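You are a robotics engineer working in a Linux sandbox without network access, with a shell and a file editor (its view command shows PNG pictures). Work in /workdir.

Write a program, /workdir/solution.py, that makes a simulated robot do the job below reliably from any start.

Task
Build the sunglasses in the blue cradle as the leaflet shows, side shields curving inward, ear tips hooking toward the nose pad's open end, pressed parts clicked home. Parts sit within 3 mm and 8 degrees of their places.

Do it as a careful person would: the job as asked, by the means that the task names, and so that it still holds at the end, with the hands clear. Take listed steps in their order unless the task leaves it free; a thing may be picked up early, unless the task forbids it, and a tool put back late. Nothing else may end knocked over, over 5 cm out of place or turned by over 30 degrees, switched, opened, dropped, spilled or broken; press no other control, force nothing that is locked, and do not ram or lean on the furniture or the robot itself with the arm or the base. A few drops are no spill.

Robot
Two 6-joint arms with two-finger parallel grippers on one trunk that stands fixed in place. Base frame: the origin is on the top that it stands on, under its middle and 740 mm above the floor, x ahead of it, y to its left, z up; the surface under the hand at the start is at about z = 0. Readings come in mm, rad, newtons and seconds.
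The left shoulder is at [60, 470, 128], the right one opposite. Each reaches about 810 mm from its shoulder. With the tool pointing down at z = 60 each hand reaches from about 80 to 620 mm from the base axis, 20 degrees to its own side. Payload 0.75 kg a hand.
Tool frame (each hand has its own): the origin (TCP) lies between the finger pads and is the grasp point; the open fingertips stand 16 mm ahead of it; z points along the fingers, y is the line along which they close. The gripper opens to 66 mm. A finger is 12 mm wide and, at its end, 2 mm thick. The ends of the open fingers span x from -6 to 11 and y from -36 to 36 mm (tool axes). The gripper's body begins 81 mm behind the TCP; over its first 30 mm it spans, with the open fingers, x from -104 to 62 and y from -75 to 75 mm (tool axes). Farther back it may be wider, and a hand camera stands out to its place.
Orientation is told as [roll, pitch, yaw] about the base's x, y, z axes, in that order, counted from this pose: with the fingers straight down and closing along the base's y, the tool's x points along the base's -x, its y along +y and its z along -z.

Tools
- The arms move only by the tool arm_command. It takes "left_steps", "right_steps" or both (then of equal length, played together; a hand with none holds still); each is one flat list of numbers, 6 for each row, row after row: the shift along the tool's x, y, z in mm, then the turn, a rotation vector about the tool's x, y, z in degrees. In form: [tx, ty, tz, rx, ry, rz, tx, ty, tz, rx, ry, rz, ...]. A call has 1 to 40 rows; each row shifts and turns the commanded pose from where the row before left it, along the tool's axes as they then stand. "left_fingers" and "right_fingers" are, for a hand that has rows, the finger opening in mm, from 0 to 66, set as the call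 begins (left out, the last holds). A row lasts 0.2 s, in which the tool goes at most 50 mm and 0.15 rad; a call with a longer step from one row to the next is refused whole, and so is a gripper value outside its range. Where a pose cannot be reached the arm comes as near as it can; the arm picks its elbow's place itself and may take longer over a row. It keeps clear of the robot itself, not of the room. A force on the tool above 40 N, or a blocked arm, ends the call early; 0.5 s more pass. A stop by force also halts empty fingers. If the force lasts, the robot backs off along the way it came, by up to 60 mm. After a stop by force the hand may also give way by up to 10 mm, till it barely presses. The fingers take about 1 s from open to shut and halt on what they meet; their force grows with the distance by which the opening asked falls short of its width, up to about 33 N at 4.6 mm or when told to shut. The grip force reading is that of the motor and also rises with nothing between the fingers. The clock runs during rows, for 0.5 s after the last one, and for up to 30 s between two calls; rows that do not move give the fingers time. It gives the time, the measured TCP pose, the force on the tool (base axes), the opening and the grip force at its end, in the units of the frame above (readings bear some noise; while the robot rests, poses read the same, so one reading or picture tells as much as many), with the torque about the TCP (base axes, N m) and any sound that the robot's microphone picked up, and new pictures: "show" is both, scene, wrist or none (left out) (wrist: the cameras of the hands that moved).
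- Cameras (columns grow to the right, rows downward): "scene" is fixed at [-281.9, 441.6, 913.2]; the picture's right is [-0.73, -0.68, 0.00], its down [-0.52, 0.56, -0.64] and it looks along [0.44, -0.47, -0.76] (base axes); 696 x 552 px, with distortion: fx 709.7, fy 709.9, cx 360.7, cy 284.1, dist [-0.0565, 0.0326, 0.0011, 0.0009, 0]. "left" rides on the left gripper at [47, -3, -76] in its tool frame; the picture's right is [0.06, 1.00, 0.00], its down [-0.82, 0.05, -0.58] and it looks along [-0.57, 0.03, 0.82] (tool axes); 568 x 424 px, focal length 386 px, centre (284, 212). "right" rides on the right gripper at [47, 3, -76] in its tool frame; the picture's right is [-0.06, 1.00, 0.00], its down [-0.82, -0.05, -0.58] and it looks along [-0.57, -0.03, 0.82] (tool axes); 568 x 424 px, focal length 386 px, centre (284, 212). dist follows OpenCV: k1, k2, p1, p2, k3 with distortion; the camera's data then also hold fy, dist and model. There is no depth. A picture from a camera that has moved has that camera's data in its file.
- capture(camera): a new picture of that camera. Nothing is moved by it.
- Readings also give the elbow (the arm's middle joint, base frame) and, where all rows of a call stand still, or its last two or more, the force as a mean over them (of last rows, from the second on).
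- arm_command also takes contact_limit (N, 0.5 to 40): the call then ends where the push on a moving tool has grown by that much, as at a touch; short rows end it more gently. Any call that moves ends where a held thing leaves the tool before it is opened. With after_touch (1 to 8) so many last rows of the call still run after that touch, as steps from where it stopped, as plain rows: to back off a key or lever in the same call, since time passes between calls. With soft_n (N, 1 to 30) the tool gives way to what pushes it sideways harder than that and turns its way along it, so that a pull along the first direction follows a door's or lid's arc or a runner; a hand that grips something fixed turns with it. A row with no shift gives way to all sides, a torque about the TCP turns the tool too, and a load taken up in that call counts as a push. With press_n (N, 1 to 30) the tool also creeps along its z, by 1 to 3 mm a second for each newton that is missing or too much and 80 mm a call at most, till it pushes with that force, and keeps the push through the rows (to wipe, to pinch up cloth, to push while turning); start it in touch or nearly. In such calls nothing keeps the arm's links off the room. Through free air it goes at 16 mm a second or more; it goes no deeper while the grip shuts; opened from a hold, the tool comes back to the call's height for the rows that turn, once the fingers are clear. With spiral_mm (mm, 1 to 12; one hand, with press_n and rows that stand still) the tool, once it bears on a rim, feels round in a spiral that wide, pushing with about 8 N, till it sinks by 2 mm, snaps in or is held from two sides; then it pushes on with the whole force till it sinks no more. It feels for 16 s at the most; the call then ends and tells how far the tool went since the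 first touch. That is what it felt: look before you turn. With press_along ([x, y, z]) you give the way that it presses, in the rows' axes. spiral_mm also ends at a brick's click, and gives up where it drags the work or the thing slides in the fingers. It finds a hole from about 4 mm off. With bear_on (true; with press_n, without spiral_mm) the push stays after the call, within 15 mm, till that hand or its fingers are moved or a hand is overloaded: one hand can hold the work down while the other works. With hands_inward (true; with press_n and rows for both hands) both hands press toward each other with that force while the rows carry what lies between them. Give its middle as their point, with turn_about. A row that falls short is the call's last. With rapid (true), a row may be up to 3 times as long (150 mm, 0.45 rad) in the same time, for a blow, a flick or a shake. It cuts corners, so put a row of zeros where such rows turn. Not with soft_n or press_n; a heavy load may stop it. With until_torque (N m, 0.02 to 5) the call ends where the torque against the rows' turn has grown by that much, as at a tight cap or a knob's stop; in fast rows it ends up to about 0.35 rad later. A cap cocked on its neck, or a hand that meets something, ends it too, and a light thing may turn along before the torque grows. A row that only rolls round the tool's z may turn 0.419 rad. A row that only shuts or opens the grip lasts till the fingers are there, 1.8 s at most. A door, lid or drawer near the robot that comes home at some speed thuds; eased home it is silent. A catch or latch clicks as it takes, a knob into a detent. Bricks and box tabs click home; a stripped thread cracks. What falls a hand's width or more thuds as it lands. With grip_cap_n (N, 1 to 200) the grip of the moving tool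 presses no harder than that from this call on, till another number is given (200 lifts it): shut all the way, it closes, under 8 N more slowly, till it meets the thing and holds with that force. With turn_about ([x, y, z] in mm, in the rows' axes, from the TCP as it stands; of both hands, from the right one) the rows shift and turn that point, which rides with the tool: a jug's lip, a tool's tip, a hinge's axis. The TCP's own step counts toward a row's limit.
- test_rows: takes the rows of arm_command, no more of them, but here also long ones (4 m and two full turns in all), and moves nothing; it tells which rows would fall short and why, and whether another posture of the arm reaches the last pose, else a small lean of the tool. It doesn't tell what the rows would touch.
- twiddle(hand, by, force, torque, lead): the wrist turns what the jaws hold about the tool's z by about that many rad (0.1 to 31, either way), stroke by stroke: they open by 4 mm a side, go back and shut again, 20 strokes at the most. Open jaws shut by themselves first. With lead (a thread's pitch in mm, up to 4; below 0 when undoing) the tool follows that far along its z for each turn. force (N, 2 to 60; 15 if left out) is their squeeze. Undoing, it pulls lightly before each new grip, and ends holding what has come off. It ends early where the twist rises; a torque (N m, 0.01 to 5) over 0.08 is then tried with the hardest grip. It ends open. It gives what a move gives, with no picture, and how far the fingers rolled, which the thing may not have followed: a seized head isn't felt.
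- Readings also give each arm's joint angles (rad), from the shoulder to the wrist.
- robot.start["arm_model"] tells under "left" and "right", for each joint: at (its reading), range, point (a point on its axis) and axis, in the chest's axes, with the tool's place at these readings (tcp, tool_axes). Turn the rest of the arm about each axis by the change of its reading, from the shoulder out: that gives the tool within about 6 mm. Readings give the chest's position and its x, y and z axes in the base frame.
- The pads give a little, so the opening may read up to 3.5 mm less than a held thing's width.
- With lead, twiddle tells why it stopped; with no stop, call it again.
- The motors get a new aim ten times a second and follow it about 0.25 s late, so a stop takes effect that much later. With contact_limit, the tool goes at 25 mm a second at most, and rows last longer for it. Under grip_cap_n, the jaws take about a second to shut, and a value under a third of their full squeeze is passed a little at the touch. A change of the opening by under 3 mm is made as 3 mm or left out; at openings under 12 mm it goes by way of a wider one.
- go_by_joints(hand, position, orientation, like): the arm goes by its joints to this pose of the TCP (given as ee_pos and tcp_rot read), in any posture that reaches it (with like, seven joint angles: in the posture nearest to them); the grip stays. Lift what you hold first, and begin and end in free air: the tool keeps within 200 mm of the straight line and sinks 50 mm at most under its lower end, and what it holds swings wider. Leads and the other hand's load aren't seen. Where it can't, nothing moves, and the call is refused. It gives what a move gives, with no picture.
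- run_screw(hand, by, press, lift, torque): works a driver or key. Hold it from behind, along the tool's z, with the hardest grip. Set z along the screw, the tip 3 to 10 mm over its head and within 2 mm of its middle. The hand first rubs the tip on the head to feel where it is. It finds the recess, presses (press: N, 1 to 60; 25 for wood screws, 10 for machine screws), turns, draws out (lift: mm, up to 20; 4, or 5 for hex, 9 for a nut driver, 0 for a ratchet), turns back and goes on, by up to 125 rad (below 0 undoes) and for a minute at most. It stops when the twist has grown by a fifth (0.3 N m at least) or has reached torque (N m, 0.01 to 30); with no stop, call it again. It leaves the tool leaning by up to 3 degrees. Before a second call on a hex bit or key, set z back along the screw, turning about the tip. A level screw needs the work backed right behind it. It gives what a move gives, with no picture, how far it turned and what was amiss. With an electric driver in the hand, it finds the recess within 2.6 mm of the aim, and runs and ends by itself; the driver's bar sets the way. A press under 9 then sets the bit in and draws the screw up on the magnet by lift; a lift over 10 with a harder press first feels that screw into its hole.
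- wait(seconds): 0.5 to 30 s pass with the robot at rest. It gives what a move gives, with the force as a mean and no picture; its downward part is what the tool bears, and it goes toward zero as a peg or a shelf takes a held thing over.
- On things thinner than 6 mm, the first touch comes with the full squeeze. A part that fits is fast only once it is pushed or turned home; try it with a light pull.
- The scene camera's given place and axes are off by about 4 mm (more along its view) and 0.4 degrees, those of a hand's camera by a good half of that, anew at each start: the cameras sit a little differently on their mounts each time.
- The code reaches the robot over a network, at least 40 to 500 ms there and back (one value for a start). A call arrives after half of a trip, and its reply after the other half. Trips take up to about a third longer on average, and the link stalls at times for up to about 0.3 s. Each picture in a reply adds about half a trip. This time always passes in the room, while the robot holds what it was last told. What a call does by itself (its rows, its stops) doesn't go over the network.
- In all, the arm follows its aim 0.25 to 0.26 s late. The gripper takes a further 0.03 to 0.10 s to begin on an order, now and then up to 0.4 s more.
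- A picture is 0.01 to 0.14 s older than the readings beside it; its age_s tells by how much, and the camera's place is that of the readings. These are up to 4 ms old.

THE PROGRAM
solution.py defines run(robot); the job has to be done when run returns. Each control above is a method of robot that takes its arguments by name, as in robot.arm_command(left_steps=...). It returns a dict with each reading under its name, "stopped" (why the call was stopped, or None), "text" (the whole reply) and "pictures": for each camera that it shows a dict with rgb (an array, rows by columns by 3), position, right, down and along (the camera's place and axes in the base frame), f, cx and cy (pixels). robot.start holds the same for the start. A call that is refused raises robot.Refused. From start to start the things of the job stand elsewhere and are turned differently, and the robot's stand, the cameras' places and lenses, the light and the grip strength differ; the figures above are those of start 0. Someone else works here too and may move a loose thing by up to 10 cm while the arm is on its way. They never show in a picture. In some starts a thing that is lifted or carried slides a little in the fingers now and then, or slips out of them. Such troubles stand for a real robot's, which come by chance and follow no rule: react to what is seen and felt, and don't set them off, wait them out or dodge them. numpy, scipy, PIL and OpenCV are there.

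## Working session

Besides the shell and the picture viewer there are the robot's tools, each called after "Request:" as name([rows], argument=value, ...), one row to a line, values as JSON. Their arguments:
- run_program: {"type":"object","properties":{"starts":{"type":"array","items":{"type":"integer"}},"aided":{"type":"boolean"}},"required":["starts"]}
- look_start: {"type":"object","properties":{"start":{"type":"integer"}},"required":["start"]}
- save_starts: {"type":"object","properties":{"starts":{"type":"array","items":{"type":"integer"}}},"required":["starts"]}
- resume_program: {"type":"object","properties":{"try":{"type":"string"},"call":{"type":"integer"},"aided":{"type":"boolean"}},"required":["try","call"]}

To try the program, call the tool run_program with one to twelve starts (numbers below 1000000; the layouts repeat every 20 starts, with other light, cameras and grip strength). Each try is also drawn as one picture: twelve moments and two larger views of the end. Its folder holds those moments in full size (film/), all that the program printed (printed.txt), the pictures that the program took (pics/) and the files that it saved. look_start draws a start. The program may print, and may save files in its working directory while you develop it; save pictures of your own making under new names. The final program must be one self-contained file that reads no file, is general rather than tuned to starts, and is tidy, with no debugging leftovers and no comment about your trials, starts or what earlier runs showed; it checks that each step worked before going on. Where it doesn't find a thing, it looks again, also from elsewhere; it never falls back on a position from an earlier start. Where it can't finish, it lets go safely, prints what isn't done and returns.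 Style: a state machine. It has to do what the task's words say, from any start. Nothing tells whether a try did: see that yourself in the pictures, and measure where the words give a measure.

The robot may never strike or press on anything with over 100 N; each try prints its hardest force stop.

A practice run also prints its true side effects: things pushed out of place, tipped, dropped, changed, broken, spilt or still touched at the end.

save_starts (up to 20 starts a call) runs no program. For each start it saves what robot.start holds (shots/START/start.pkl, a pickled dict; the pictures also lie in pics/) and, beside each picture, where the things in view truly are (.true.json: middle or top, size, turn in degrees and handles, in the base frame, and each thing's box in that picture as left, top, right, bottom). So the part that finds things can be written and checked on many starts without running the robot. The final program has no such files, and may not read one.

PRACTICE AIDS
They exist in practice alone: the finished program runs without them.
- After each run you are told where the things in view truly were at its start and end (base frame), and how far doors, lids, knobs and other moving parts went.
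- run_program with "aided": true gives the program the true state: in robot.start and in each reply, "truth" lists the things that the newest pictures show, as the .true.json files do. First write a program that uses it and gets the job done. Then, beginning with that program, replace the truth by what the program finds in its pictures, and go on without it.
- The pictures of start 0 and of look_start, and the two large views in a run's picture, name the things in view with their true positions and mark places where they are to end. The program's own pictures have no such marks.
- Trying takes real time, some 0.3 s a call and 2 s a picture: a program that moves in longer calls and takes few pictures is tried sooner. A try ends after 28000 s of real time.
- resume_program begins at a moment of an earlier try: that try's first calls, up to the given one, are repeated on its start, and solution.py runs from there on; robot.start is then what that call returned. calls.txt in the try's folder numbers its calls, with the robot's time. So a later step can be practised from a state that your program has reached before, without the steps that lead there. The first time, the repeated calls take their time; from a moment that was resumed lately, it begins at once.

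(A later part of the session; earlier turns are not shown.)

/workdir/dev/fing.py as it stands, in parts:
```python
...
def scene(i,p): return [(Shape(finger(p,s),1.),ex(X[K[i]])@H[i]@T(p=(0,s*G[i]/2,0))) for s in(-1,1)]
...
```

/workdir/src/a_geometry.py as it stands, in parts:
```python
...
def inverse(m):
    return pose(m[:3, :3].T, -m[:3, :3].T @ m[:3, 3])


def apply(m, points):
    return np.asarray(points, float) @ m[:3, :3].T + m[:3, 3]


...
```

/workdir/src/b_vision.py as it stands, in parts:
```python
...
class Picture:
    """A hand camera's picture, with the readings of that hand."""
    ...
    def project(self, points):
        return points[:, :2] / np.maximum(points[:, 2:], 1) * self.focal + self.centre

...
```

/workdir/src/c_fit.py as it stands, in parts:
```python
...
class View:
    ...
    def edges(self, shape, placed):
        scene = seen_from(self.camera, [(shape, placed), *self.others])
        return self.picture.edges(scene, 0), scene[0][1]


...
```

Request:
run_program(starts=[0,1,2,3,4,5,6,7,8,9], aided=true)

```text
start 0: the program ran to its end; ended at 56 s after 13 calls; force stops 0; side effects: none; picture: runs/016_start0/film.png
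truly, at the start (base frame, mm): black side shield middle [132.0, 35.0, 20.0], turned 50.0 degrees; black side shield middle [261.0, 64.0, 20.0], turned 47.0 degrees; brown lens middle [120.0, 100.0, 23.0], turned -90.0 degrees; red temple arm middle [230.0, -163.0, 59.0], turned -90.0 degrees; yellow ear tip middle [222.0, 175.0, 39.0], turned -90.0 degrees; brown lens middle [120.0, -160.0, 23.0], turned -90.0 degrees; blue temple arm middle [230.0, 107.0, 59.0], turned -90.0 degrees; green ear tip middle [222.0, -235.0, 39.0], turned -90.0 degrees; orange nose pad middle [265.0, 193.0, 14.0], turned -91.0 degrees; white frame front middle [195.0, -30.0, 24.0], turned -90.0 degrees; sunglasses board middle [175.0, -30.0, 17.0], turned -90.0 degrees; sunglasses leaflet middle [514.0, -69.0, 133.0], turned -79.0 degrees
truly, at the end (base frame, mm): black side shield middle [132.0, 35.0, 20.0], turned 50.0 degrees; black side shield middle [261.0, 64.0, 20.0], turned 47.0 degrees; brown lens middle [120.0, 100.0, 23.0], turned -90.0 degrees; red temple arm middle [230.0, -163.0, 59.0], turned -90.0 degrees; yellow ear tip middle [222.0, 175.0, 39.0], turned -90.0 degrees; brown lens middle [120.0, -160.0, 23.0], turned -90.0 degrees; blue temple arm middle [230.0, 107.0, 59.0], turned -90.0 degrees; green ear tip middle [222.0, -235.0, 39.0], turned -90.0 degrees; orange nose pad middle [265.0, 193.0, 14.0], turned -91.0 degrees
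left s0 True 0.8; left s1 True 0.9; left shield0 True 0.73; left shield1 True 0.82; left shield0 True 0.78; left shield1 True 0.73; left pad0 True 0.74; left pad1 True 0.77; right s0 True 0.94; right s1 True 0.93;

start 1: the program ran to its end; ended at 52 s after 13 calls; force stops 0; side effects: none; picture: runs/016_start1/film.png
truly, at the start (base frame, mm): black side shield middle [263.0, -40.0, 20.0], turned 22.0 degrees; black side shield middle [103.0, -93.0, 20.0], turned 42.0 degrees; brown lens middle [120.0, 100.0, 23.0], turned -90.0 degrees; red temple arm middle [230.0, -163.0, 59.0], turned -90.0 degrees; yellow ear tip middle [222.0, 175.0, 39.0], turned -90.0 degrees; brown lens middle [120.0, -160.0, 23.0], turned -90.0 degrees; blue temple arm middle [230.0, 107.0, 59.0], turned -90.0 degrees; green ear tip middle [222.0, -235.0, 39.0], turned -90.0 degrees; orange nose pad middle [75.0, 155.0, 14.0], turned -133.0 degrees; white frame front middle [195.0, -30.0, 24.0], turned -90.0 degrees; sunglasses board middle [175.0, -30.0, 17.0], turned -90.0 degrees; sunglasses leaflet middle [474.0, -151.0, 133.0], turned -106.0 degrees
truly, at the end (base frame, mm): black side shield middle [263.0, -40.0, 20.0], turned 22.0 degrees; black side shield middle [103.0, -93.0, 20.0], turned 42.0 degrees; brown lens middle [120.0, 100.0, 23.0], turned -90.0 degrees; red temple arm middle [230.0, -163.0, 59.0], turned -90.0 degrees; yellow ear tip middle [222.0, 175.0, 39.0], turned -90.0 degrees; brown lens middle [120.0, -160.0, 23.0], turned -90.0 degrees; blue temple arm middle [230.0, 107.0, 59.0], turned -90.0 degrees; green ear tip middle [222.0, -235.0, 39.0], turned -90.0 degrees; orange nose pad middle [75.0, 155.0, 14.0], turned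 -133.0 degrees; sunglasses leaflet middle [474.0, -151.0, 133.0], turned -106.0 degrees; white frame front middle [195.0, -30.0, 24.0], turned -90.0 degrees
left s0 True 0.85; left s1 True 0.91; left pad0 True 0.91; left pad1 True 0.88; right s0 True 0.91; right s1 True 0.91; right shield0 True 0.93; right shield1 True 0.78; right shield0 True 0.81; right shield1 True 0.92;

start 2: the program ran to its end; ended at 57 s after 13 calls; force stops 0; side effects: none; picture: runs/016_start2/film.png
truly, at the start (base frame, mm): black side shield middle [90.0, 270.0, 20.0], turned -45.0 degrees; black side shield middle [301.0, -198.0, 7.0], turned -34.0 degrees; brown lens middle [120.0, 200.0, 23.0], turned -90.0 degrees; red temple arm middle [230.0, -63.0, 59.0], turned -90.0 degrees; yellow ear tip middle [222.0, 275.0, 39.0], turned -90.0 degrees; brown lens middle [120.0, -60.0, 23.0], turned -90.0 degrees; blue temple arm middle [230.0, 207.0, 59.0], turned -90.0 degrees; green ear tip middle [222.0, -135.0, 39.0], turned -90.0 degrees; orange nose pad middle [127.0, -159.0, 14.0], turned 20.0 degrees; sunglasses leaflet middle [421.0, 122.0, 133.0], turned -91.0 degrees
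truly, at the end (base frame, mm): black side shield middle [90.0, 270.0, 20.0], turned -45.0 degrees; black side shield middle [301.0, -198.0, 7.0], turned -34.0 degrees; brown lens middle [120.0, 200.0, 23.0], turned -90.0 degrees; red temple arm middle [230.0, -63.0, 59.0], turned -90.0 degrees; yellow ear tip middle [222.0, 275.0, 39.0], turned -90.0 degrees; brown lens middle [120.0, -60.0, 23.0], turned -90.0 degrees; blue temple arm middle [230.0, 207.0, 59.0], turned -90.0 degrees; green ear tip middle [222.0, -135.0, 39.0], turned -90.0 degrees; orange nose pad middle [127.0, -159.0, 14.0], turned 20.0 degrees; sunglasses leaflet middle [421.0, 122.0, 133.0], turned -91.0 degrees; white frame front middle [195.0, 70.0, 24.0], turned -90.0 degrees; sunglasses board middle [175.0, 70.0, 17.0], turned -90.0 degrees
left s0 True 0.93; left s1 True 0.89; left shield0 True 0.76; left shield1 True 0.83; right s0 True 0.91; right s1 True 0.91; right shield0 True 0.84; right shield1 True 0.63; right pad0 True 0.81; right pad1 True 0.96;

start 3: the program ran to its end; ended at 50 s after 13 calls; force stops 0; side effects: none; picture: runs/016_start3/film.png
truly, at the start (base frame, mm): black side shield middle [218.0, 212.0, 20.0], turned 101.0 degrees; black side shield middle [197.0, -152.0, 20.0], turned 14.0 degrees; brown lens middle [120.0, 100.0, 23.0], turned -90.0 degrees; red temple arm middle [230.0, -163.0, 59.0], turned -90.0 degrees; yellow ear tip middle [222.0, 175.0, 39.0], turned -90.0 degrees; brown lens middle [120.0, -160.0, 23.0], turned -90.0 degrees; blue temple arm middle [230.0, 107.0, 59.0], turned -90.0 degrees; green ear tip middle [222.0, -235.0, 39.0], turned -90.0 degrees; orange nose pad middle [281.0, 91.0, 12.0],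 turned 101.0 degrees; sunglasses leaflet middle [476.0, 63.0, 133.0], turned -75.0 degrees
truly, at the end (base frame, mm): black side shield middle [218.0, 212.0, 20.0], turned 101.0 degrees; black side shield middle [197.0, -152.0, 20.0], turned 14.0 degrees; brown lens middle [120.0, 100.0, 23.0], turned -90.0 degrees; yellow ear tip middle [222.0, 175.0, 39.0], turned -90.0 degrees; brown lens middle [120.0, -160.0, 23.0], turned -90.0 degrees; blue temple arm middle [230.0, 107.0, 59.0], turned -90.0 degrees; orange nose pad middle [281.0, 91.0, 12.0], turned 101.0 degrees; sunglasses leaflet middle [476.0, 63.0, 133.0], turned -75.0 degrees; white frame front middle [195.0, -30.0, 24.0], turned -90.0 degrees
left s0 True 0.9; left s1 True 0.82; left shield0 True 0.82; left shield1 True 0.76; left pad0 True 0.73; left pad1 True 0.71; right s0 True 0.92; right s1 True 0.93; right shield0 True 0.83; right shield1 True 0.86;

start 4: the program ran to its end; ended at 54 s after 13 calls; force stops 0; side effects: none; picture: runs/016_start4/film.png
truly, at the start (base frame, mm): black side shield middle [260.0, 68.0, 20.0], turned -113.0 degrees; black side shield middle [271.0, -106.0, 20.0], turned -52.0 degrees; brown lens middle [120.0, 100.0, 23.0], turned -90.0 degrees; red temple arm middle [230.0, -163.0, 59.0], turned -90.0 degrees; yellow ear tip middle [222.0, 175.0, 39.0], turned -90.0 degrees; brown lens middle [120.0, -160.0, 23.0], turned -90.0 degrees; blue temple arm middle [230.0, 107.0, 59.0], turned -90.0 degrees; green ear tip middle [222.0, -235.0, 39.0], turned -90.0 degrees; orange nose pad middle [88.0, -110.0, 14.0], turned -92.0 degrees; white frame front middle [195.0, -30.0, 24.0], turned -90.0 degrees; sunglasses board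 middle [175.0, -30.0, 17.0], turned -90.0 degrees; sunglasses leaflet middle [498.0, 20.0, 133.0], turned -103.0 degrees
truly, at the end (base frame, mm): black side shield middle [260.0, 68.0, 20.0], turned -113.0 degrees; black side shield middle [271.0, -106.0, 20.0], turned -52.0 degrees; brown lens middle [120.0, 100.0, 23.0], turned -90.0 degrees; red temple arm middle [230.0, -163.0, 59.0], turned -90.0 degrees; yellow ear tip middle [222.0, 175.0, 39.0], turned -90.0 degrees; brown lens middle [120.0, -160.0, 23.0], turned -90.0 degrees; blue temple arm middle [230.0, 107.0, 59.0], turned -90.0 degrees; green ear tip middle [222.0, -235.0, 39.0], turned -90.0 degrees; orange nose pad middle [88.0, -110.0, 14.0], turned -92.0 degrees; white frame front middle [195.0, -30.0, 24.0], turned -90.0 degrees
left s0 True 0.81; left s1 True 0.93; left shield0 True 0.82; left shield1 True 0.69; right s0 True 0.92; right s1 True 0.9; right shield0 True 0.91; right shield1 True 0.81; right pad0 True 0.94; right pad1 True 0.92;

start 5: the program ran to its end; ended at 54 s after 13 calls; force stops 0; side effects: none; picture: runs/016_start5/film.png
truly, at the start (base frame, mm): black side shield middle [262.0, 220.0, 20.0], turned -82.0 degrees; black side shield middle [107.0, -271.0, 20.0], turned -161.0 degrees; brown lens middle [120.0, 100.0, 23.0], turned -90.0 degrees; red temple arm middle [230.0, -163.0, 59.0], turned -90.0 degrees; yellow ear tip middle [222.0, 175.0, 39.0], turned -90.0 degrees; brown lens middle [120.0, -160.0, 23.0], turned -90.0 degrees; blue temple arm middle [230.0, 107.0, 59.0], turned -90.0 degrees; green ear tip middle [222.0, -235.0, 39.0], turned -90.0 degrees; orange nose pad middle [199.0, -179.0, 14.0], turned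 2.0 degrees; sunglasses leaflet middle [482.0, -20.0, 133.0], turned -99.0 degrees; white frame front middle [195.0, -30.0, 24.0], turned -90.0 degrees; sunglasses board middle [175.0, -30.0, 17.0], turned -90.0 degrees
truly, at the end (base frame, mm): black side shield middle [262.0, 220.0, 20.0], turned -82.0 degrees; black side shield middle [107.0, -271.0, 20.0], turned -161.0 degrees; brown lens middle [120.0, 100.0, 23.0], turned -90.0 degrees; red temple arm middle [230.0, -163.0, 59.0], turned -90.0 degrees; yellow ear tip middle [222.0, 175.0, 39.0], turned -90.0 degrees; brown lens middle [120.0, -160.0, 23.0], turned -90.0 degrees; blue temple arm middle [230.0, 107.0, 59.0], turned -90.0 degrees; green ear tip middle [222.0, -235.0, 39.0], turned -90.0 degrees; orange nose pad middle [199.0, -179.0, 14.0], turned 2.0 degrees; white frame front middle [195.0, -30.0, 24.0], turned -90.0 degrees
left s0 True 0.86; left s1 True 0.88; left shield0 True 0.87; left shield1 True 0.81; right s0 True 0.93; right s1 True 0.91; right shield0 True 0.9; right shield1 True 0.97; right pad0 True 0.85; right pad1 True 0.79;

start 6: the program ran to its end; ended at 53 s after 13 calls; force stops 0; side effects: none; picture: runs/016_start6/film.png
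truly, at the start (base frame, mm): black side shield middle [55.0, 249.0, 9.0], turned -50.0 degrees; black side shield middle [69.0, -261.0, 9.0], turned -117.0 degrees; brown lens middle [120.0, 150.0, 23.0], turned -90.0 degrees; red temple arm middle [230.0, -113.0, 59.0], turned -90.0 degrees; yellow ear tip middle [222.0, 225.0, 39.0], turned -90.0 degrees; brown lens middle [120.0, -110.0, 23.0], turned -90.0 degrees; blue temple arm middle [230.0, 157.0, 59.0], turned -90.0 degrees; green ear tip middle [222.0, -185.0, 39.0], turned -90.0 degrees; orange nose pad middle [278.0, 179.0, 13.0], turned 103.0 degrees
truly, at the end (base frame, mm): black side shield middle [55.0, 249.0, 9.0], turned -50.0 degrees; black side shield middle [69.0, -261.0, 9.0], turned -117.0 degrees; brown lens middle [120.0, 150.0, 23.0], turned -90.0 degrees; red temple arm middle [230.0, -113.0, 59.0], turned -90.0 degrees; yellow ear tip middle [222.0, 225.0, 39.0], turned -90.0 degrees; brown lens middle [120.0, -110.0, 23.0], turned -90.0 degrees; blue temple arm middle [230.0, 157.0, 59.0], turned -90.0 degrees; orange nose pad middle [278.0, 179.0, 13.0], turned 103.0 degrees; white frame front middle [195.0, 20.0, 24.0], turned -90.0 degrees
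left s0 True 0.89; left s1 True 0.96; left shield0 True 0.92; left shield1 True 0.92; left pad0 True 0.76; left pad1 True 0.72; right s0 True 0.89; right s1 True 0.93; right shield0 True 0.84; right shield1 True 1.0;

start 7: the program ran to its end; ended at 53 s after 13 calls; force stops 0; side effects: none; picture: runs/016_start7/film.png
truly, at the start (base frame, mm): black side shield middle [153.0, 273.0, 20.0], turned 100.0 degrees; black side shield middle [152.0, -155.0, 20.0], turned 54.0 degrees; brown lens middle [120.0, 200.0, 23.0], turned -90.0 degrees; red temple arm middle [230.0, -63.0, 59.0], turned -90.0 degrees; yellow ear tip middle [222.0, 275.0, 39.0], turned -90.0 degrees; brown lens middle [120.0, -60.0, 23.0], turned -90.0 degrees; blue temple arm middle [230.0, 207.0, 59.0], turned -90.0 degrees; green ear tip middle [222.0, -135.0, 39.0], turned -90.0 degrees; orange nose pad middle [69.0, 293.0, 12.0], turned 78.0 degrees; white frame front middle [195.0, 70.0, 24.0], turned -90.0 degrees; sunglasses board middle [175.0, 70.0, 17.0], turned -90.0 degrees; sunglasses leaflet middle [464.0, -54.0, 133.0], turned -105.0 degrees
truly, at the end (base frame, mm): black side shield middle [153.0, 273.0, 20.0], turned 100.0 degrees; black side shield middle [152.0, -155.0, 20.0], turned 54.0 degrees; brown lens middle [120.0, 200.0, 23.0], turned -90.0 degrees; red temple arm middle [230.0, -63.0, 59.0], turned -90.0 degrees; yellow ear tip middle [222.0, 275.0, 39.0], turned -90.0 degrees; brown lens middle [120.0, -60.0, 23.0], turned -90.0 degrees; blue temple arm middle [230.0, 207.0, 59.0], turned -90.0 degrees; green ear tip middle [222.0, -135.0, 39.0], turned -90.0 degrees; orange nose pad middle [69.0, 293.0, 12.0], turned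 78.0 degrees; white frame front middle [195.0, 70.0, 24.0], turned -90.0 degrees; sunglasses board middle [175.0, 70.0, 17.0], turned -90.0 degrees; sunglasses leaflet middle [464.0, -54.0, 133.0], turned -105.0 degrees
left s0 True 0.93; left s1 True 0.9; left shield0 True 0.94; left shield1 True 0.87; left pad0 True 0.95; left pad1 True 0.91; right s0 True 0.91; right s1 True 0.89; right shield0 True 0.92; right shield1 True 0.94;

start 8: the program ran to its end; ended at 54 s after 13 calls; force stops 0; side effects: none; picture: runs/016_start8/film.png
truly, at the start (base frame, mm): black side shield middle [80.0, 178.0, 20.0], turned -37.0 degrees; black side shield middle [187.0, 77.0, 20.0], turned -86.0 degrees; brown lens middle [120.0, 100.0, 23.0], turned -90.0 degrees; red temple arm middle [230.0, -163.0, 59.0], turned -90.0 degrees; yellow ear tip middle [222.0, 175.0, 39.0], turned -90.0 degrees; brown lens middle [120.0, -160.0, 23.0], turned -90.0 degrees; blue temple arm middle [230.0, 107.0, 59.0], turned -90.0 degrees; green ear tip middle [222.0, -235.0, 39.0], turned -90.0 degrees; orange nose pad middle [224.0, 231.0, 9.0], turned -14.0 degrees; white frame front middle [195.0, -30.0, 24.0], turned -90.0 degrees; sunglasses leaflet middle [421.0, -113.0, 133.0], turned -84.0 degrees; sunglasses board middle [175.0, -30.0, 17.0], turned -90.0 degrees
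truly, at the end (base frame, mm): black side shield middle [80.0, 178.0, 20.0], turned -37.0 degrees; black side shield middle [187.0, 77.0, 20.0], turned -86.0 degrees; brown lens middle [120.0, 100.0, 23.0], turned -90.0 degrees; red temple arm middle [230.0, -163.0, 59.0], turned -90.0 degrees; yellow ear tip middle [222.0, 175.0, 39.0], turned -90.0 degrees; brown lens middle [120.0, -160.0, 23.0], turned -90.0 degrees; blue temple arm middle [230.0, 107.0, 59.0], turned -90.0 degrees; green ear tip middle [222.0, -235.0, 39.0], turned -90.0 degrees; orange nose pad middle [224.0, 231.0, 9.0], turned -14.0 degrees; sunglasses leaflet middle [421.0, -113.0, 133.0], turned -84.0 degrees; white frame front middle [195.0, -30.0, 24.0], turned -90.0 degrees
left s0 True 0.91; left s1 True 0.87; left shield0 True 0.88; left shield1 True 0.95; left shield0 True 0.81; left shield1 True 0.8; left pad0 True 0.9; left pad1 True 0.73; right s0 True 0.93; right s1 True 0.9;

start 9: the program ran to its end; ended at 57 s after 13 calls; force stops 0; side effects: none; picture: runs/016_start9/film.png
truly, at the start (base frame, mm): black side shield middle [299.0, -29.0, 9.0], turned 36.0 degrees; black side shield middle [287.0, -133.0, 17.0], turned -148.0 degrees; brown lens middle [120.0, 100.0, 23.0], turned -90.0 degrees; red temple arm middle [230.0, -163.0, 59.0], turned -90.0 degrees; yellow ear tip middle [222.0, 175.0, 39.0], turned -90.0 degrees; brown lens middle [120.0, -160.0, 23.0], turned -90.0 degrees; blue temple arm middle [230.0, 107.0, 59.0], turned -90.0 degrees; green ear tip middle [222.0, -235.0, 39.0], turned -90.0 degrees; orange nose pad middle [273.0, 80.0, 14.0], turned -143.0 degrees; sunglasses leaflet middle [443.0, -43.0, 133.0],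 turned -96.0 degrees; white frame front middle [195.0, -30.0, 24.0], turned -90.0 degrees; sunglasses board middle [175.0, -30.0, 17.0], turned -90.0 degrees
truly, at the end (base frame, mm): black side shield middle [299.0, -29.0, 9.0], turned 36.0 degrees; black side shield middle [287.0, -133.0, 17.0], turned -148.0 degrees; brown lens middle [120.0, 100.0, 23.0], turned -90.0 degrees; red temple arm middle [230.0, -163.0, 59.0], turned -90.0 degrees; yellow ear tip middle [222.0, 175.0, 39.0], turned -90.0 degrees; brown lens middle [120.0, -160.0, 23.0], turned -90.0 degrees; blue temple arm middle [230.0, 107.0, 59.0], turned -90.0 degrees; green ear tip middle [222.0, -235.0, 39.0], turned -90.0 degrees; orange nose pad middle [273.0, 80.0, 14.0], turned -143.0 degrees; sunglasses leaflet middle [443.0, -43.0, 133.0], turned -96.0 degrees; white frame front middle [195.0, -30.0, 24.0], turned -90.0 degrees
left s0 True 0.89; left s1 True 0.91; left pad0 True 0.84; left pad1 True 0.7; right s0 True 0.91; right s1 True 0.89; right shield0 True 0.91; right shield1 True 0.76; right shield0 True 0.88; right shield1 True 0.72;
```

Request:
run_program(starts=[10,11,12,13,14,15,16,17,18,19], aided=true)

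```text
start 10: the program ran to its end; ended at 51 s after 13 calls; force stops 0; side effects: none; picture: runs/017_start10/film.png
truly, at the start (base frame, mm): black side shield middle [191.0, 108.0, 20.0], turned -154.0 degrees; black side shield middle [84.0, 4.0, 20.0], turned -4.0 degrees; brown lens middle [120.0, 100.0, 23.0], turned -90.0 degrees; red temple arm middle [230.0, -163.0, 59.0], turned -90.0 degrees; yellow ear tip middle [222.0, 175.0, 39.0], turned -90.0 degrees; brown lens middle [120.0, -160.0, 23.0], turned -90.0 degrees; blue temple arm middle [230.0, 107.0, 59.0], turned -90.0 degrees; green ear tip middle [222.0, -235.0, 39.0], turned -90.0 degrees; orange nose pad middle [270.0, 192.0, 14.0], turned 159.0 degrees; sunglasses leaflet middle [495.0, -135.0, 133.0], turned -111.0 degrees
truly, at the end (base frame, mm): black side shield middle [191.0, 108.0, 20.0], turned -154.0 degrees; black side shield middle [84.0, 4.0, 20.0], turned -4.0 degrees; brown lens middle [120.0, 100.0, 23.0], turned -90.0 degrees; red temple arm middle [230.0, -163.0, 59.0], turned -90.0 degrees; yellow ear tip middle [222.0, 175.0, 39.0], turned -90.0 degrees; brown lens middle [120.0, -160.0, 23.0], turned -90.0 degrees; blue temple arm middle [230.0, 107.0, 59.0], turned -90.0 degrees; orange nose pad middle [270.0, 192.0, 14.0], turned 159.0 degrees; sunglasses leaflet middle [495.0, -135.0, 133.0], turned -111.0 degrees; white frame front middle [195.0, -30.0, 24.0], turned -90.0 degrees
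left s0 True 0.88; left s1 True 0.92; left shield0 True 0.83; left shield1 True 0.83; left shield0 True 0.75; left shield1 True 0.83; left pad0 True 0.88; left pad1 True 0.78; right s0 True 0.91; right s1 True 0.93;

start 11: the program ran to its end; ended at 50 s after 13 calls; force stops 0; side effects: none; picture: runs/017_start11/film.png
truly, at the start (base frame, mm): black side shield middle [197.0, 123.0, 20.0], turned 172.0 degrees; black side shield middle [190.0, -169.0, 20.0], turned 173.0 degrees; brown lens middle [120.0, 100.0, 23.0], turned -90.0 degrees; red temple arm middle [230.0, -163.0, 59.0], turned -90.0 degrees; yellow ear tip middle [222.0, 175.0, 39.0], turned -90.0 degrees; brown lens middle [120.0, -160.0, 23.0], turned -90.0 degrees; blue temple arm middle [230.0, 107.0, 59.0], turned -90.0 degrees; green ear tip middle [222.0, -235.0, 39.0], turned -90.0 degrees; orange nose pad middle [253.0, 56.0, 14.0], turned -35.0 degrees; sunglasses leaflet middle [463.0, -136.0, 133.0], turned -94.0 degrees
truly, at the end (base frame, mm): black side shield middle [197.0, 123.0, 20.0], turned 172.0 degrees; black side shield middle [190.0, -169.0, 20.0], turned 173.0 degrees; brown lens middle [120.0, 100.0, 23.0], turned -90.0 degrees; red temple arm middle [230.0, -163.0, 59.0], turned -90.0 degrees; yellow ear tip middle [222.0, 175.0, 39.0], turned -90.0 degrees; brown lens middle [120.0, -160.0, 23.0], turned -90.0 degrees; blue temple arm middle [230.0, 107.0, 59.0], turned -90.0 degrees; green ear tip middle [222.0, -235.0, 39.0], turned -90.0 degrees; orange nose pad middle [253.0, 56.0, 14.0], turned -35.0 degrees; sunglasses leaflet middle [463.0, -136.0, 133.0], turned -94.0 degrees; white frame front middle [195.0, -30.0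, 24.0], turned -90.0 degrees
left s0 True 0.9; left s1 True 0.9; left shield0 True 0.84; left shield1 True 0.81; left pad0 True 0.81; left pad1 True 0.75; right s0 True 0.93; right s1 True 0.91; right shield0 True 0.87; right shield1 True 0.78;

start 12: the program ran to its end; ended at 53 s after 13 calls; force stops 0; side effects: none; picture: runs/017_start12/film.png
truly, at the start (base frame, mm): black side shield middle [122.0, 146.0, 20.0], turned -78.0 degrees; black side shield middle [171.0, -266.0, 20.0], turned -6.0 degrees; brown lens middle [120.0, 100.0, 23.0], turned -90.0 degrees; red temple arm middle [230.0, -163.0, 59.0], turned -90.0 degrees; yellow ear tip middle [222.0, 175.0, 39.0], turned -90.0 degrees; brown lens middle [120.0, -160.0, 23.0], turned -90.0 degrees; blue temple arm middle [230.0, 107.0, 59.0], turned -90.0 degrees; green ear tip middle [222.0, -235.0, 39.0], turned -90.0 degrees; orange nose pad middle [178.0, 113.0, 14.0], turned -11.0 degrees
truly, at the end (base frame, mm): black side shield middle [122.0, 146.0, 20.0], turned -78.0 degrees; black side shield middle [171.0, -266.0, 20.0], turned -6.0 degrees; brown lens middle [120.0, 100.0, 23.0], turned -90.0 degrees; red temple arm middle [230.0, -163.0, 59.0], turned -90.0 degrees; yellow ear tip middle [222.0, 175.0, 39.0], turned -90.0 degrees; brown lens middle [120.0, -160.0, 23.0], turned -90.0 degrees; blue temple arm middle [230.0, 107.0, 59.0], turned -90.0 degrees; green ear tip middle [222.0, -235.0, 39.0], turned -90.0 degrees; orange nose pad middle [178.0, 113.0, 14.0], turned -11.0 degrees; white frame front middle [195.0, -30.0, 24.0], turned -90.0 degrees
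left s0 True 0.85; left s1 True 0.9; left shield0 True 0.88; left shield1 True 0.76; left pad0 True 0.77; left pad1 True 0.79; right s0 True 0.93; right s1 True 0.93; right shield0 True 0.85; right shield1 True 0.94;

start 13: the program ran to its end; ended at 56 s after 13 calls; force stops 0; side effects: none; picture: runs/017_start13/film.png
truly, at the start (base frame, mm): black side shield middle [103.0, 187.0, 20.0], turned -10.0 degrees; black side shield middle [264.0, -10.0, 20.0], turned 119.0 degrees; brown lens middle [120.0, 100.0, 23.0], turned -90.0 degrees; red temple arm middle [230.0, -163.0, 59.0], turned -90.0 degrees; yellow ear tip middle [222.0, 175.0, 39.0], turned -90.0 degrees; brown lens middle [120.0, -160.0, 23.0], turned -90.0 degrees; blue temple arm middle [230.0, 107.0, 59.0], turned -90.0 degrees; green ear tip middle [222.0, -235.0, 39.0], turned -90.0 degrees; orange nose pad middle [266.0, 196.0, 14.0], turned -9.0 degrees; sunglasses leaflet middle [459.0, -141.0, 133.0], turned -84.0 degrees
truly, at the end (base frame, mm): black side shield middle [103.0, 187.0, 20.0], turned -10.0 degrees; black side shield middle [264.0, -10.0, 20.0], turned 119.0 degrees; brown lens middle [120.0, 100.0, 23.0], turned -90.0 degrees; red temple arm middle [230.0, -163.0, 59.0], turned -90.0 degrees; yellow ear tip middle [222.0, 175.0, 39.0], turned -90.0 degrees; brown lens middle [120.0, -160.0, 23.0], turned -90.0 degrees; blue temple arm middle [230.0, 107.0, 59.0], turned -90.0 degrees; green ear tip middle [222.0, -235.0, 39.0], turned -90.0 degrees; orange nose pad middle [266.0, 196.0, 14.0], turned -9.0 degrees; sunglasses leaflet middle [459.0, -141.0, 133.0], turned -84.0 degrees; white frame front middle [195.0, -30.0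, 24.0], turned -90.0 degrees
left s0 True 0.87; left s1 True 0.85; left shield0 True 0.83; left shield1 True 0.92; left pad0 True 0.87; left pad1 True 0.72; right s0 True 0.89; right s1 True 0.92; right shield0 True 0.95; right shield1 True 0.72;

start 14: the program ran to its end; ended at 47 s after 13 calls; force stops 0; side effects: none; picture: runs/017_start14/film.png
truly, at the start (base frame, mm): black side shield middle [134.0, 221.0, 20.0], turned -37.0 degrees; black side shield middle [147.0, -274.0, 20.0], turned 64.0 degrees; brown lens middle [120.0, 100.0, 23.0], turned -90.0 degrees; red temple arm middle [230.0, -163.0, 59.0], turned -90.0 degrees; yellow ear tip middle [222.0, 175.0, 39.0], turned -90.0 degrees; brown lens middle [120.0, -160.0, 23.0], turned -90.0 degrees; blue temple arm middle [230.0, 107.0, 59.0], turned -90.0 degrees; green ear tip middle [222.0, -235.0, 39.0], turned -90.0 degrees; orange nose pad middle [235.0, -126.0, 14.0], turned 93.0 degrees; white frame front middle [195.0, -30.0, 24.0], turned -90.0 degrees; sunglasses board middle [175.0, -30.0, 17.0], turned -90.0 degrees; sunglasses leaflet middle [513.0, 7.0, 133.0], turned -84.0 degrees
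truly, at the end (base frame, mm): black side shield middle [134.0, 221.0, 20.0], turned -37.0 degrees; black side shield middle [147.0, -274.0, 20.0], turned 64.0 degrees; brown lens middle [120.0, 100.0, 23.0], turned -90.0 degrees; red temple arm middle [230.0, -163.0, 59.0], turned -90.0 degrees; yellow ear tip middle [222.0, 175.0, 39.0], turned -90.0 degrees; brown lens middle [120.0, -160.0, 23.0], turned -90.0 degrees; blue temple arm middle [230.0, 107.0, 59.0], turned -90.0 degrees; green ear tip middle [222.0, -235.0, 39.0], turned -90.0 degrees; orange nose pad middle [235.0, -126.0, 14.0], turned 93.0 degrees; white frame front middle [195.0, -30.0, 24.0], turned -90.0 degrees
left s0 True 0.9; left s1 True 0.87; left shield0 True 0.91; left shield1 True 0.8; right s0 True 0.95; right s1 True 0.92; right shield0 True 0.89; right shield1 True 0.93; right pad0 True 0.83; right pad1 True 0.82;

start 15: the program ran to its end; ended at 52 s after 13 calls; force stops 0; side effects: none; picture: runs/017_start15/film.png
truly, at the start (base frame, mm): black side shield middle [96.0, 174.0, 20.0], turned 14.0 degrees; brown lens middle [120.0, 100.0, 23.0], turned -90.0 degrees; red temple arm middle [230.0, -163.0, 59.0], turned -90.0 degrees; yellow ear tip middle [222.0, 175.0, 39.0], turned -90.0 degrees; brown lens middle [120.0, -160.0, 23.0], turned -90.0 degrees; blue temple arm middle [230.0, 107.0, 59.0], turned -90.0 degrees; green ear tip middle [222.0, -235.0, 39.0], turned -90.0 degrees; orange nose pad middle [273.0, -139.0, 14.0], turned -140.0 degrees; white frame front middle [195.0, -30.0, 24.0], turned -90.0 degrees; sunglasses leaflet middle [476.0, -81.0, 133.0], turned -84.0 degrees; sunglasses board middle [175.0, -30.0,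 17.0], turned -90.0 degrees
truly, at the end (base frame, mm): black side shield middle [96.0, 174.0, 20.0], turned 14.0 degrees; brown lens middle [120.0, 100.0, 23.0], turned -90.0 degrees; red temple arm middle [230.0, -163.0, 59.0], turned -90.0 degrees; yellow ear tip middle [222.0, 175.0, 39.0], turned -90.0 degrees; brown lens middle [120.0, -160.0, 23.0], turned -90.0 degrees; blue temple arm middle [230.0, 107.0, 59.0], turned -90.0 degrees; green ear tip middle [222.0, -235.0, 39.0], turned -90.0 degrees; orange nose pad middle [273.0, -139.0, 14.0], turned -140.0 degrees; white frame front middle [195.0, -30.0, 24.0], turned -90.0 degrees; sunglasses board middle [175.0, -30.0, 17.0], turned -90.0 degrees; sunglasses leaflet middle [476.0, -81.0, 133.0], turned -84.0 degrees
left s0 True 0.88; left s1 True 0.89; left shield0 True 0.86; left shield1 True 0.92; right s0 True 0.95; right s1 True 0.84; right pad0 True 0.88; right pad1 True 0.79; right shield0 True 0.89; right shield1 True 0.88;

start 16: the program ran to its end; ended at 59 s after 13 calls; force stops 0; side effects: none; picture: runs/017_start16/film.png
truly, at the start (base frame, mm): black side shield middle [299.0, -66.0, 9.0], turned -171.0 degrees; black side shield middle [158.0, -273.0, 20.0], turned -48.0 degrees; brown lens middle [120.0, 100.0, 23.0], turned -90.0 degrees; red temple arm middle [230.0, -163.0, 59.0], turned -90.0 degrees; yellow ear tip middle [222.0, 175.0, 39.0], turned -90.0 degrees; brown lens middle [120.0, -160.0, 23.0], turned -90.0 degrees; blue temple arm middle [230.0, 107.0, 59.0], turned -90.0 degrees; green ear tip middle [222.0, -235.0, 39.0], turned -90.0 degrees; orange nose pad middle [135.0, 47.0, 14.0], turned -52.0 degrees; sunglasses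 leaflet middle [507.0, -44.0, 133.0], turned -98.0 degrees; white frame front middle [195.0, -30.0, 24.0], turned -90.0 degrees; sunglasses board middle [175.0, -30.0, 17.0], turned -90.0 degrees
truly, at the end (base frame, mm): black side shield middle [299.0, -66.0, 9.0], turned -171.0 degrees; black side shield middle [158.0, -273.0, 20.0], turned -48.0 degrees; brown lens middle [120.0, 100.0, 23.0], turned -90.0 degrees; red temple arm middle [230.0, -163.0, 59.0], turned -90.0 degrees; yellow ear tip middle [222.0, 175.0, 39.0], turned -90.0 degrees; brown lens middle [120.0, -160.0, 23.0], turned -90.0 degrees; blue temple arm middle [230.0, 107.0, 59.0], turned -90.0 degrees; green ear tip middle [222.0, -235.0, 39.0], turned -90.0 degrees; orange nose pad middle [135.0, 47.0, 14.0], turned -52.0 degrees; white frame front middle [195.0, -30.0, 24.0], turned -90.0 degrees
left s0 True 0.88; left s1 True 0.93; left pad0 True 0.81; left pad1 True 0.85; right s0 True 0.91; right s1 True 0.89; right shield0 True 0.86; right shield1 True 0.7; right shield0 True 0.87; right shield1 True 0.94;

start 17: the program ran to its end; ended at 53 s after 13 calls; force stops 0; side effects: none; picture: runs/017_start17/film.png
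truly, at the start (base frame, mm): black side shield middle [241.0, 291.0, 9.0], turned -82.0 degrees; black side shield middle [272.0, 106.0, 20.0], turned -129.0 degrees; brown lens middle [120.0, 150.0, 23.0], turned -90.0 degrees; red temple arm middle [230.0, -113.0, 59.0], turned -90.0 degrees; yellow ear tip middle [222.0, 225.0, 39.0], turned -90.0 degrees; brown lens middle [120.0, -110.0, 23.0], turned -90.0 degrees; blue temple arm middle [230.0, 157.0, 59.0], turned -90.0 degrees; orange nose pad middle [221.0, 189.0, 14.0], turned -95.0 degrees; sunglasses leaflet middle [452.0, 67.0, 133.0], turned -78.0 degrees; white frame front middle [195.0, 20.0, 24.0], turned -90.0 degrees; sunglasses board middle [175.0, 20.0, 17.0], turned -90.0 degrees
truly, at the end (base frame, mm): black side shield middle [241.0, 291.0, 9.0], turned -82.0 degrees; black side shield middle [272.0, 106.0, 20.0], turned -129.0 degrees; brown lens middle [120.0, 150.0, 23.0], turned -90.0 degrees; yellow ear tip middle [222.0, 225.0, 39.0], turned -90.0 degrees; blue temple arm middle [230.0, 157.0, 59.0], turned -90.0 degrees; orange nose pad middle [221.0, 189.0, 14.0], turned -95.0 degrees; sunglasses leaflet middle [452.0, 67.0, 133.0], turned -78.0 degrees
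left s0 True 0.9; left s1 True 0.9; left shield0 True 0.85; left shield1 True 0.73; left shield0 True 0.82; left shield1 True 0.64; left pad0 True 0.86; left pad1 True 0.78; right s0 True 0.89; right s1 True 0.93;

start 18: the program ran to its end; ended at 52 s after 13 calls; force stops 0; side effects: none; picture: runs/017_start18/film.png
truly, at the start (base frame, mm): black side shield middle [166.0, 247.0, 20.0], turned -153.0 degrees; black side shield middle [92.0, -239.0, 18.0], turned 162.0 degrees; brown lens middle [120.0, 150.0, 23.0], turned -90.0 degrees; red temple arm middle [230.0, -113.0, 59.0], turned -90.0 degrees; yellow ear tip middle [222.0, 225.0, 39.0], turned -90.0 degrees; brown lens middle [120.0, -110.0, 23.0], turned -90.0 degrees; blue temple arm middle [230.0, 157.0, 59.0], turned -90.0 degrees; green ear tip middle [222.0, -185.0, 39.0], turned -90.0 degrees; orange nose pad middle [277.0, 166.0, 14.0], turned -113.0 degrees
truly, at the end (base frame, mm): black side shield middle [166.0, 247.0, 20.0], turned -153.0 degrees; black side shield middle [92.0, -239.0, 18.0], turned 162.0 degrees; brown lens middle [120.0, 150.0, 23.0], turned -90.0 degrees; red temple arm middle [230.0, -113.0, 59.0], turned -90.0 degrees; yellow ear tip middle [222.0, 225.0, 39.0], turned -90.0 degrees; brown lens middle [120.0, -110.0, 23.0], turned -90.0 degrees; blue temple arm middle [230.0, 157.0, 59.0], turned -90.0 degrees; green ear tip middle [222.0, -185.0, 39.0], turned -90.0 degrees; orange nose pad middle [277.0, 166.0, 14.0], turned -113.0 degrees; white frame front middle [195.0, 20.0, 24.0], turned -90.0 degrees
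left s0 True 0.88; left s1 True 0.95; left shield0 True 0.94; left shield1 True 0.8; left pad0 True 0.72; left pad1 True 0.68; right s0 True 0.91; right s1 True 0.9; right shield0 True 0.78; right shield1 True 0.97;

start 19: the program ran to its end; ended at 53 s after 13 calls; force stops 0; side effects: none; picture: runs/017_start19/film.png
truly, at the start (base frame, mm): black side shield middle [215.0, 343.0, 9.0], turned -161.0 degrees; black side shield middle [100.0, -9.0, 20.0], turned -112.0 degrees; brown lens middle [120.0, 200.0, 23.0], turned -90.0 degrees; red temple arm middle [230.0, -63.0, 59.0], turned -90.0 degrees; yellow ear tip middle [222.0, 275.0, 39.0], turned -90.0 degrees; brown lens middle [120.0, -60.0, 23.0], turned -90.0 degrees; blue temple arm middle [230.0, 207.0, 59.0], turned -90.0 degrees; green ear tip middle [222.0, -135.0, 39.0], turned -90.0 degrees; orange nose pad middle [106.0, 325.0, 12.0], turned -1.0 degrees
truly, at the end (base frame, mm): black side shield middle [215.0, 343.0, 9.0], turned -161.0 degrees; black side shield middle [100.0, -9.0, 20.0], turned -112.0 degrees; brown lens middle [120.0, 200.0, 23.0], turned -90.0 degrees; red temple arm middle [230.0, -63.0, 59.0], turned -90.0 degrees; yellow ear tip middle [222.0, 275.0, 39.0], turned -90.0 degrees; brown lens middle [120.0, -60.0, 23.0], turned -90.0 degrees; blue temple arm middle [230.0, 207.0, 59.0], turned -90.0 degrees; green ear tip middle [222.0, -135.0, 39.0], turned -90.0 degrees; orange nose pad middle [106.0, 325.0, 12.0], turned -1.0 degrees; white frame front middle [195.0, 70.0, 24.0], turned -90.0 degrees; sunglasses board middle [175.0, 70.0, 17.0], turned -90.0 degrees; sunglasses leaflet middle [468.0, 34.0, 133.0], turned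 -102.0 degrees
left s0 True 0.97; left s1 True 0.89; left shield0 True 0.93; left shield1 True 0.82; left pad0 True 0.87; left pad1 True 0.8; right s0 True 0.91; right s1 True 0.91; right shield0 True 0.83; right shield1 True 0.93;
```

```bash
cd /workdir; mkdir -p data; for s in $(seq 0 19); do cp runs/01[67]_start$s/data.pkl data/d$s.pkl; done
cat > dev/lib.py <<'E'
import glob,pickle,sys,time,types
_src=''.join(open(f).read() for f in sorted(glob.glob('/workdir/src/[a-f]_*.py')))
exec(compile(_src,'/tmp/all.py','exec'),globals()); open('/tmp/all.py','w').write(_src)
np.set_printoptions(precision=2,suppress=True,linewidth=200)
def load(s):
    out,truth=pickle.load(open(f'/workdir/data/d{s}.pkl','rb')); pics=[]
    for d in out:
        p=Picture(dict(rgb=d['rgb'],f=d['f'],cx=d['c'][0]+.5,cy=d['c'][1]+.5),d['side'],d['reading'],d['gap'])
        p.tool,p.camera,p.board,p.frame,p.tag,p.at=d['tool'],d['camera'],d['board'],d['frame'],d['tag'],d.get('at'); pics.append(p)
    return pics,truth
def overlay(pic,scene,ks=None,z=2):
    im=cv2.resize(np.ascontiguousarray(pic.rgb),None,fx=z,fy=z,interpolation=cv2.INTER_CUBIC)
    for k in (ks if ks is not None else range(len(scene))):
        e=pic.edges(scene,k)
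        for p,o in zip(pic.project(apply(scene[k][1],e.points)),e.outline):
            cv2.circle(im,tuple(int(v) for v in ((p+.5)*z-.5)*16),12,(255,0,255) if o else (0,255,0),-1,cv2.LINE_AA,4)
    return im
def tile(ims,cols,name):
    h=max(i.shape[0] for i in ims); w=max(i.shape[1] for i in ims); rows=-(-len(ims)//cols)
    W=np.zeros((h*rows,w*cols,3),np.uint8)
    for k,i in enumerate(ims): W[h*(k//cols):h*(k//cols)+i.shape[0],w*(k%cols):w*(k%cols)+i.shape[1]]=i
    cv2.imwrite(name,W[...,::-1],[1,90])
def label(im,t):
    im=np.ascontiguousarray(im); cv2.putText(im,str(t),(3,12),0,.42,(255,255,0),1,cv2.LINE_AA); return im
E
python3 - <<'E'
exec(open('/workdir/dev/lib.py').read())
ims=[]
for s in (2,6,9):
    pics,_=load(s)
    for p in pics:
        if p.tag in('s0','s1'): ims.append(label(cv2.resize(p.rgb[::-1,::-1],None,fx=.8,fy=.8,interpolation=cv2.INTER_AREA),f'{s} {p.side} {p.tag}'))
tile(ims,4,'/tmp/a.jpg')
ims=[]
for s in range(20):
    pics,_=load(s)
    for p in pics:
        if p.at is not None:
            c=p.project(apply(inverse(p.camera),[p.at]))[0].astype(int)
            ims.append(label(cv2.resize(p.rgb[c[1]-50:c[1]+50,c[0]-50:c[0]+50][::-1,::-1],None,fx=1.4,fy=1.4,interpolation=cv2.INTER_CUBIC),s))
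tile(ims,12,'/tmp/b.jpg')
E
```

```text
(no output)
```

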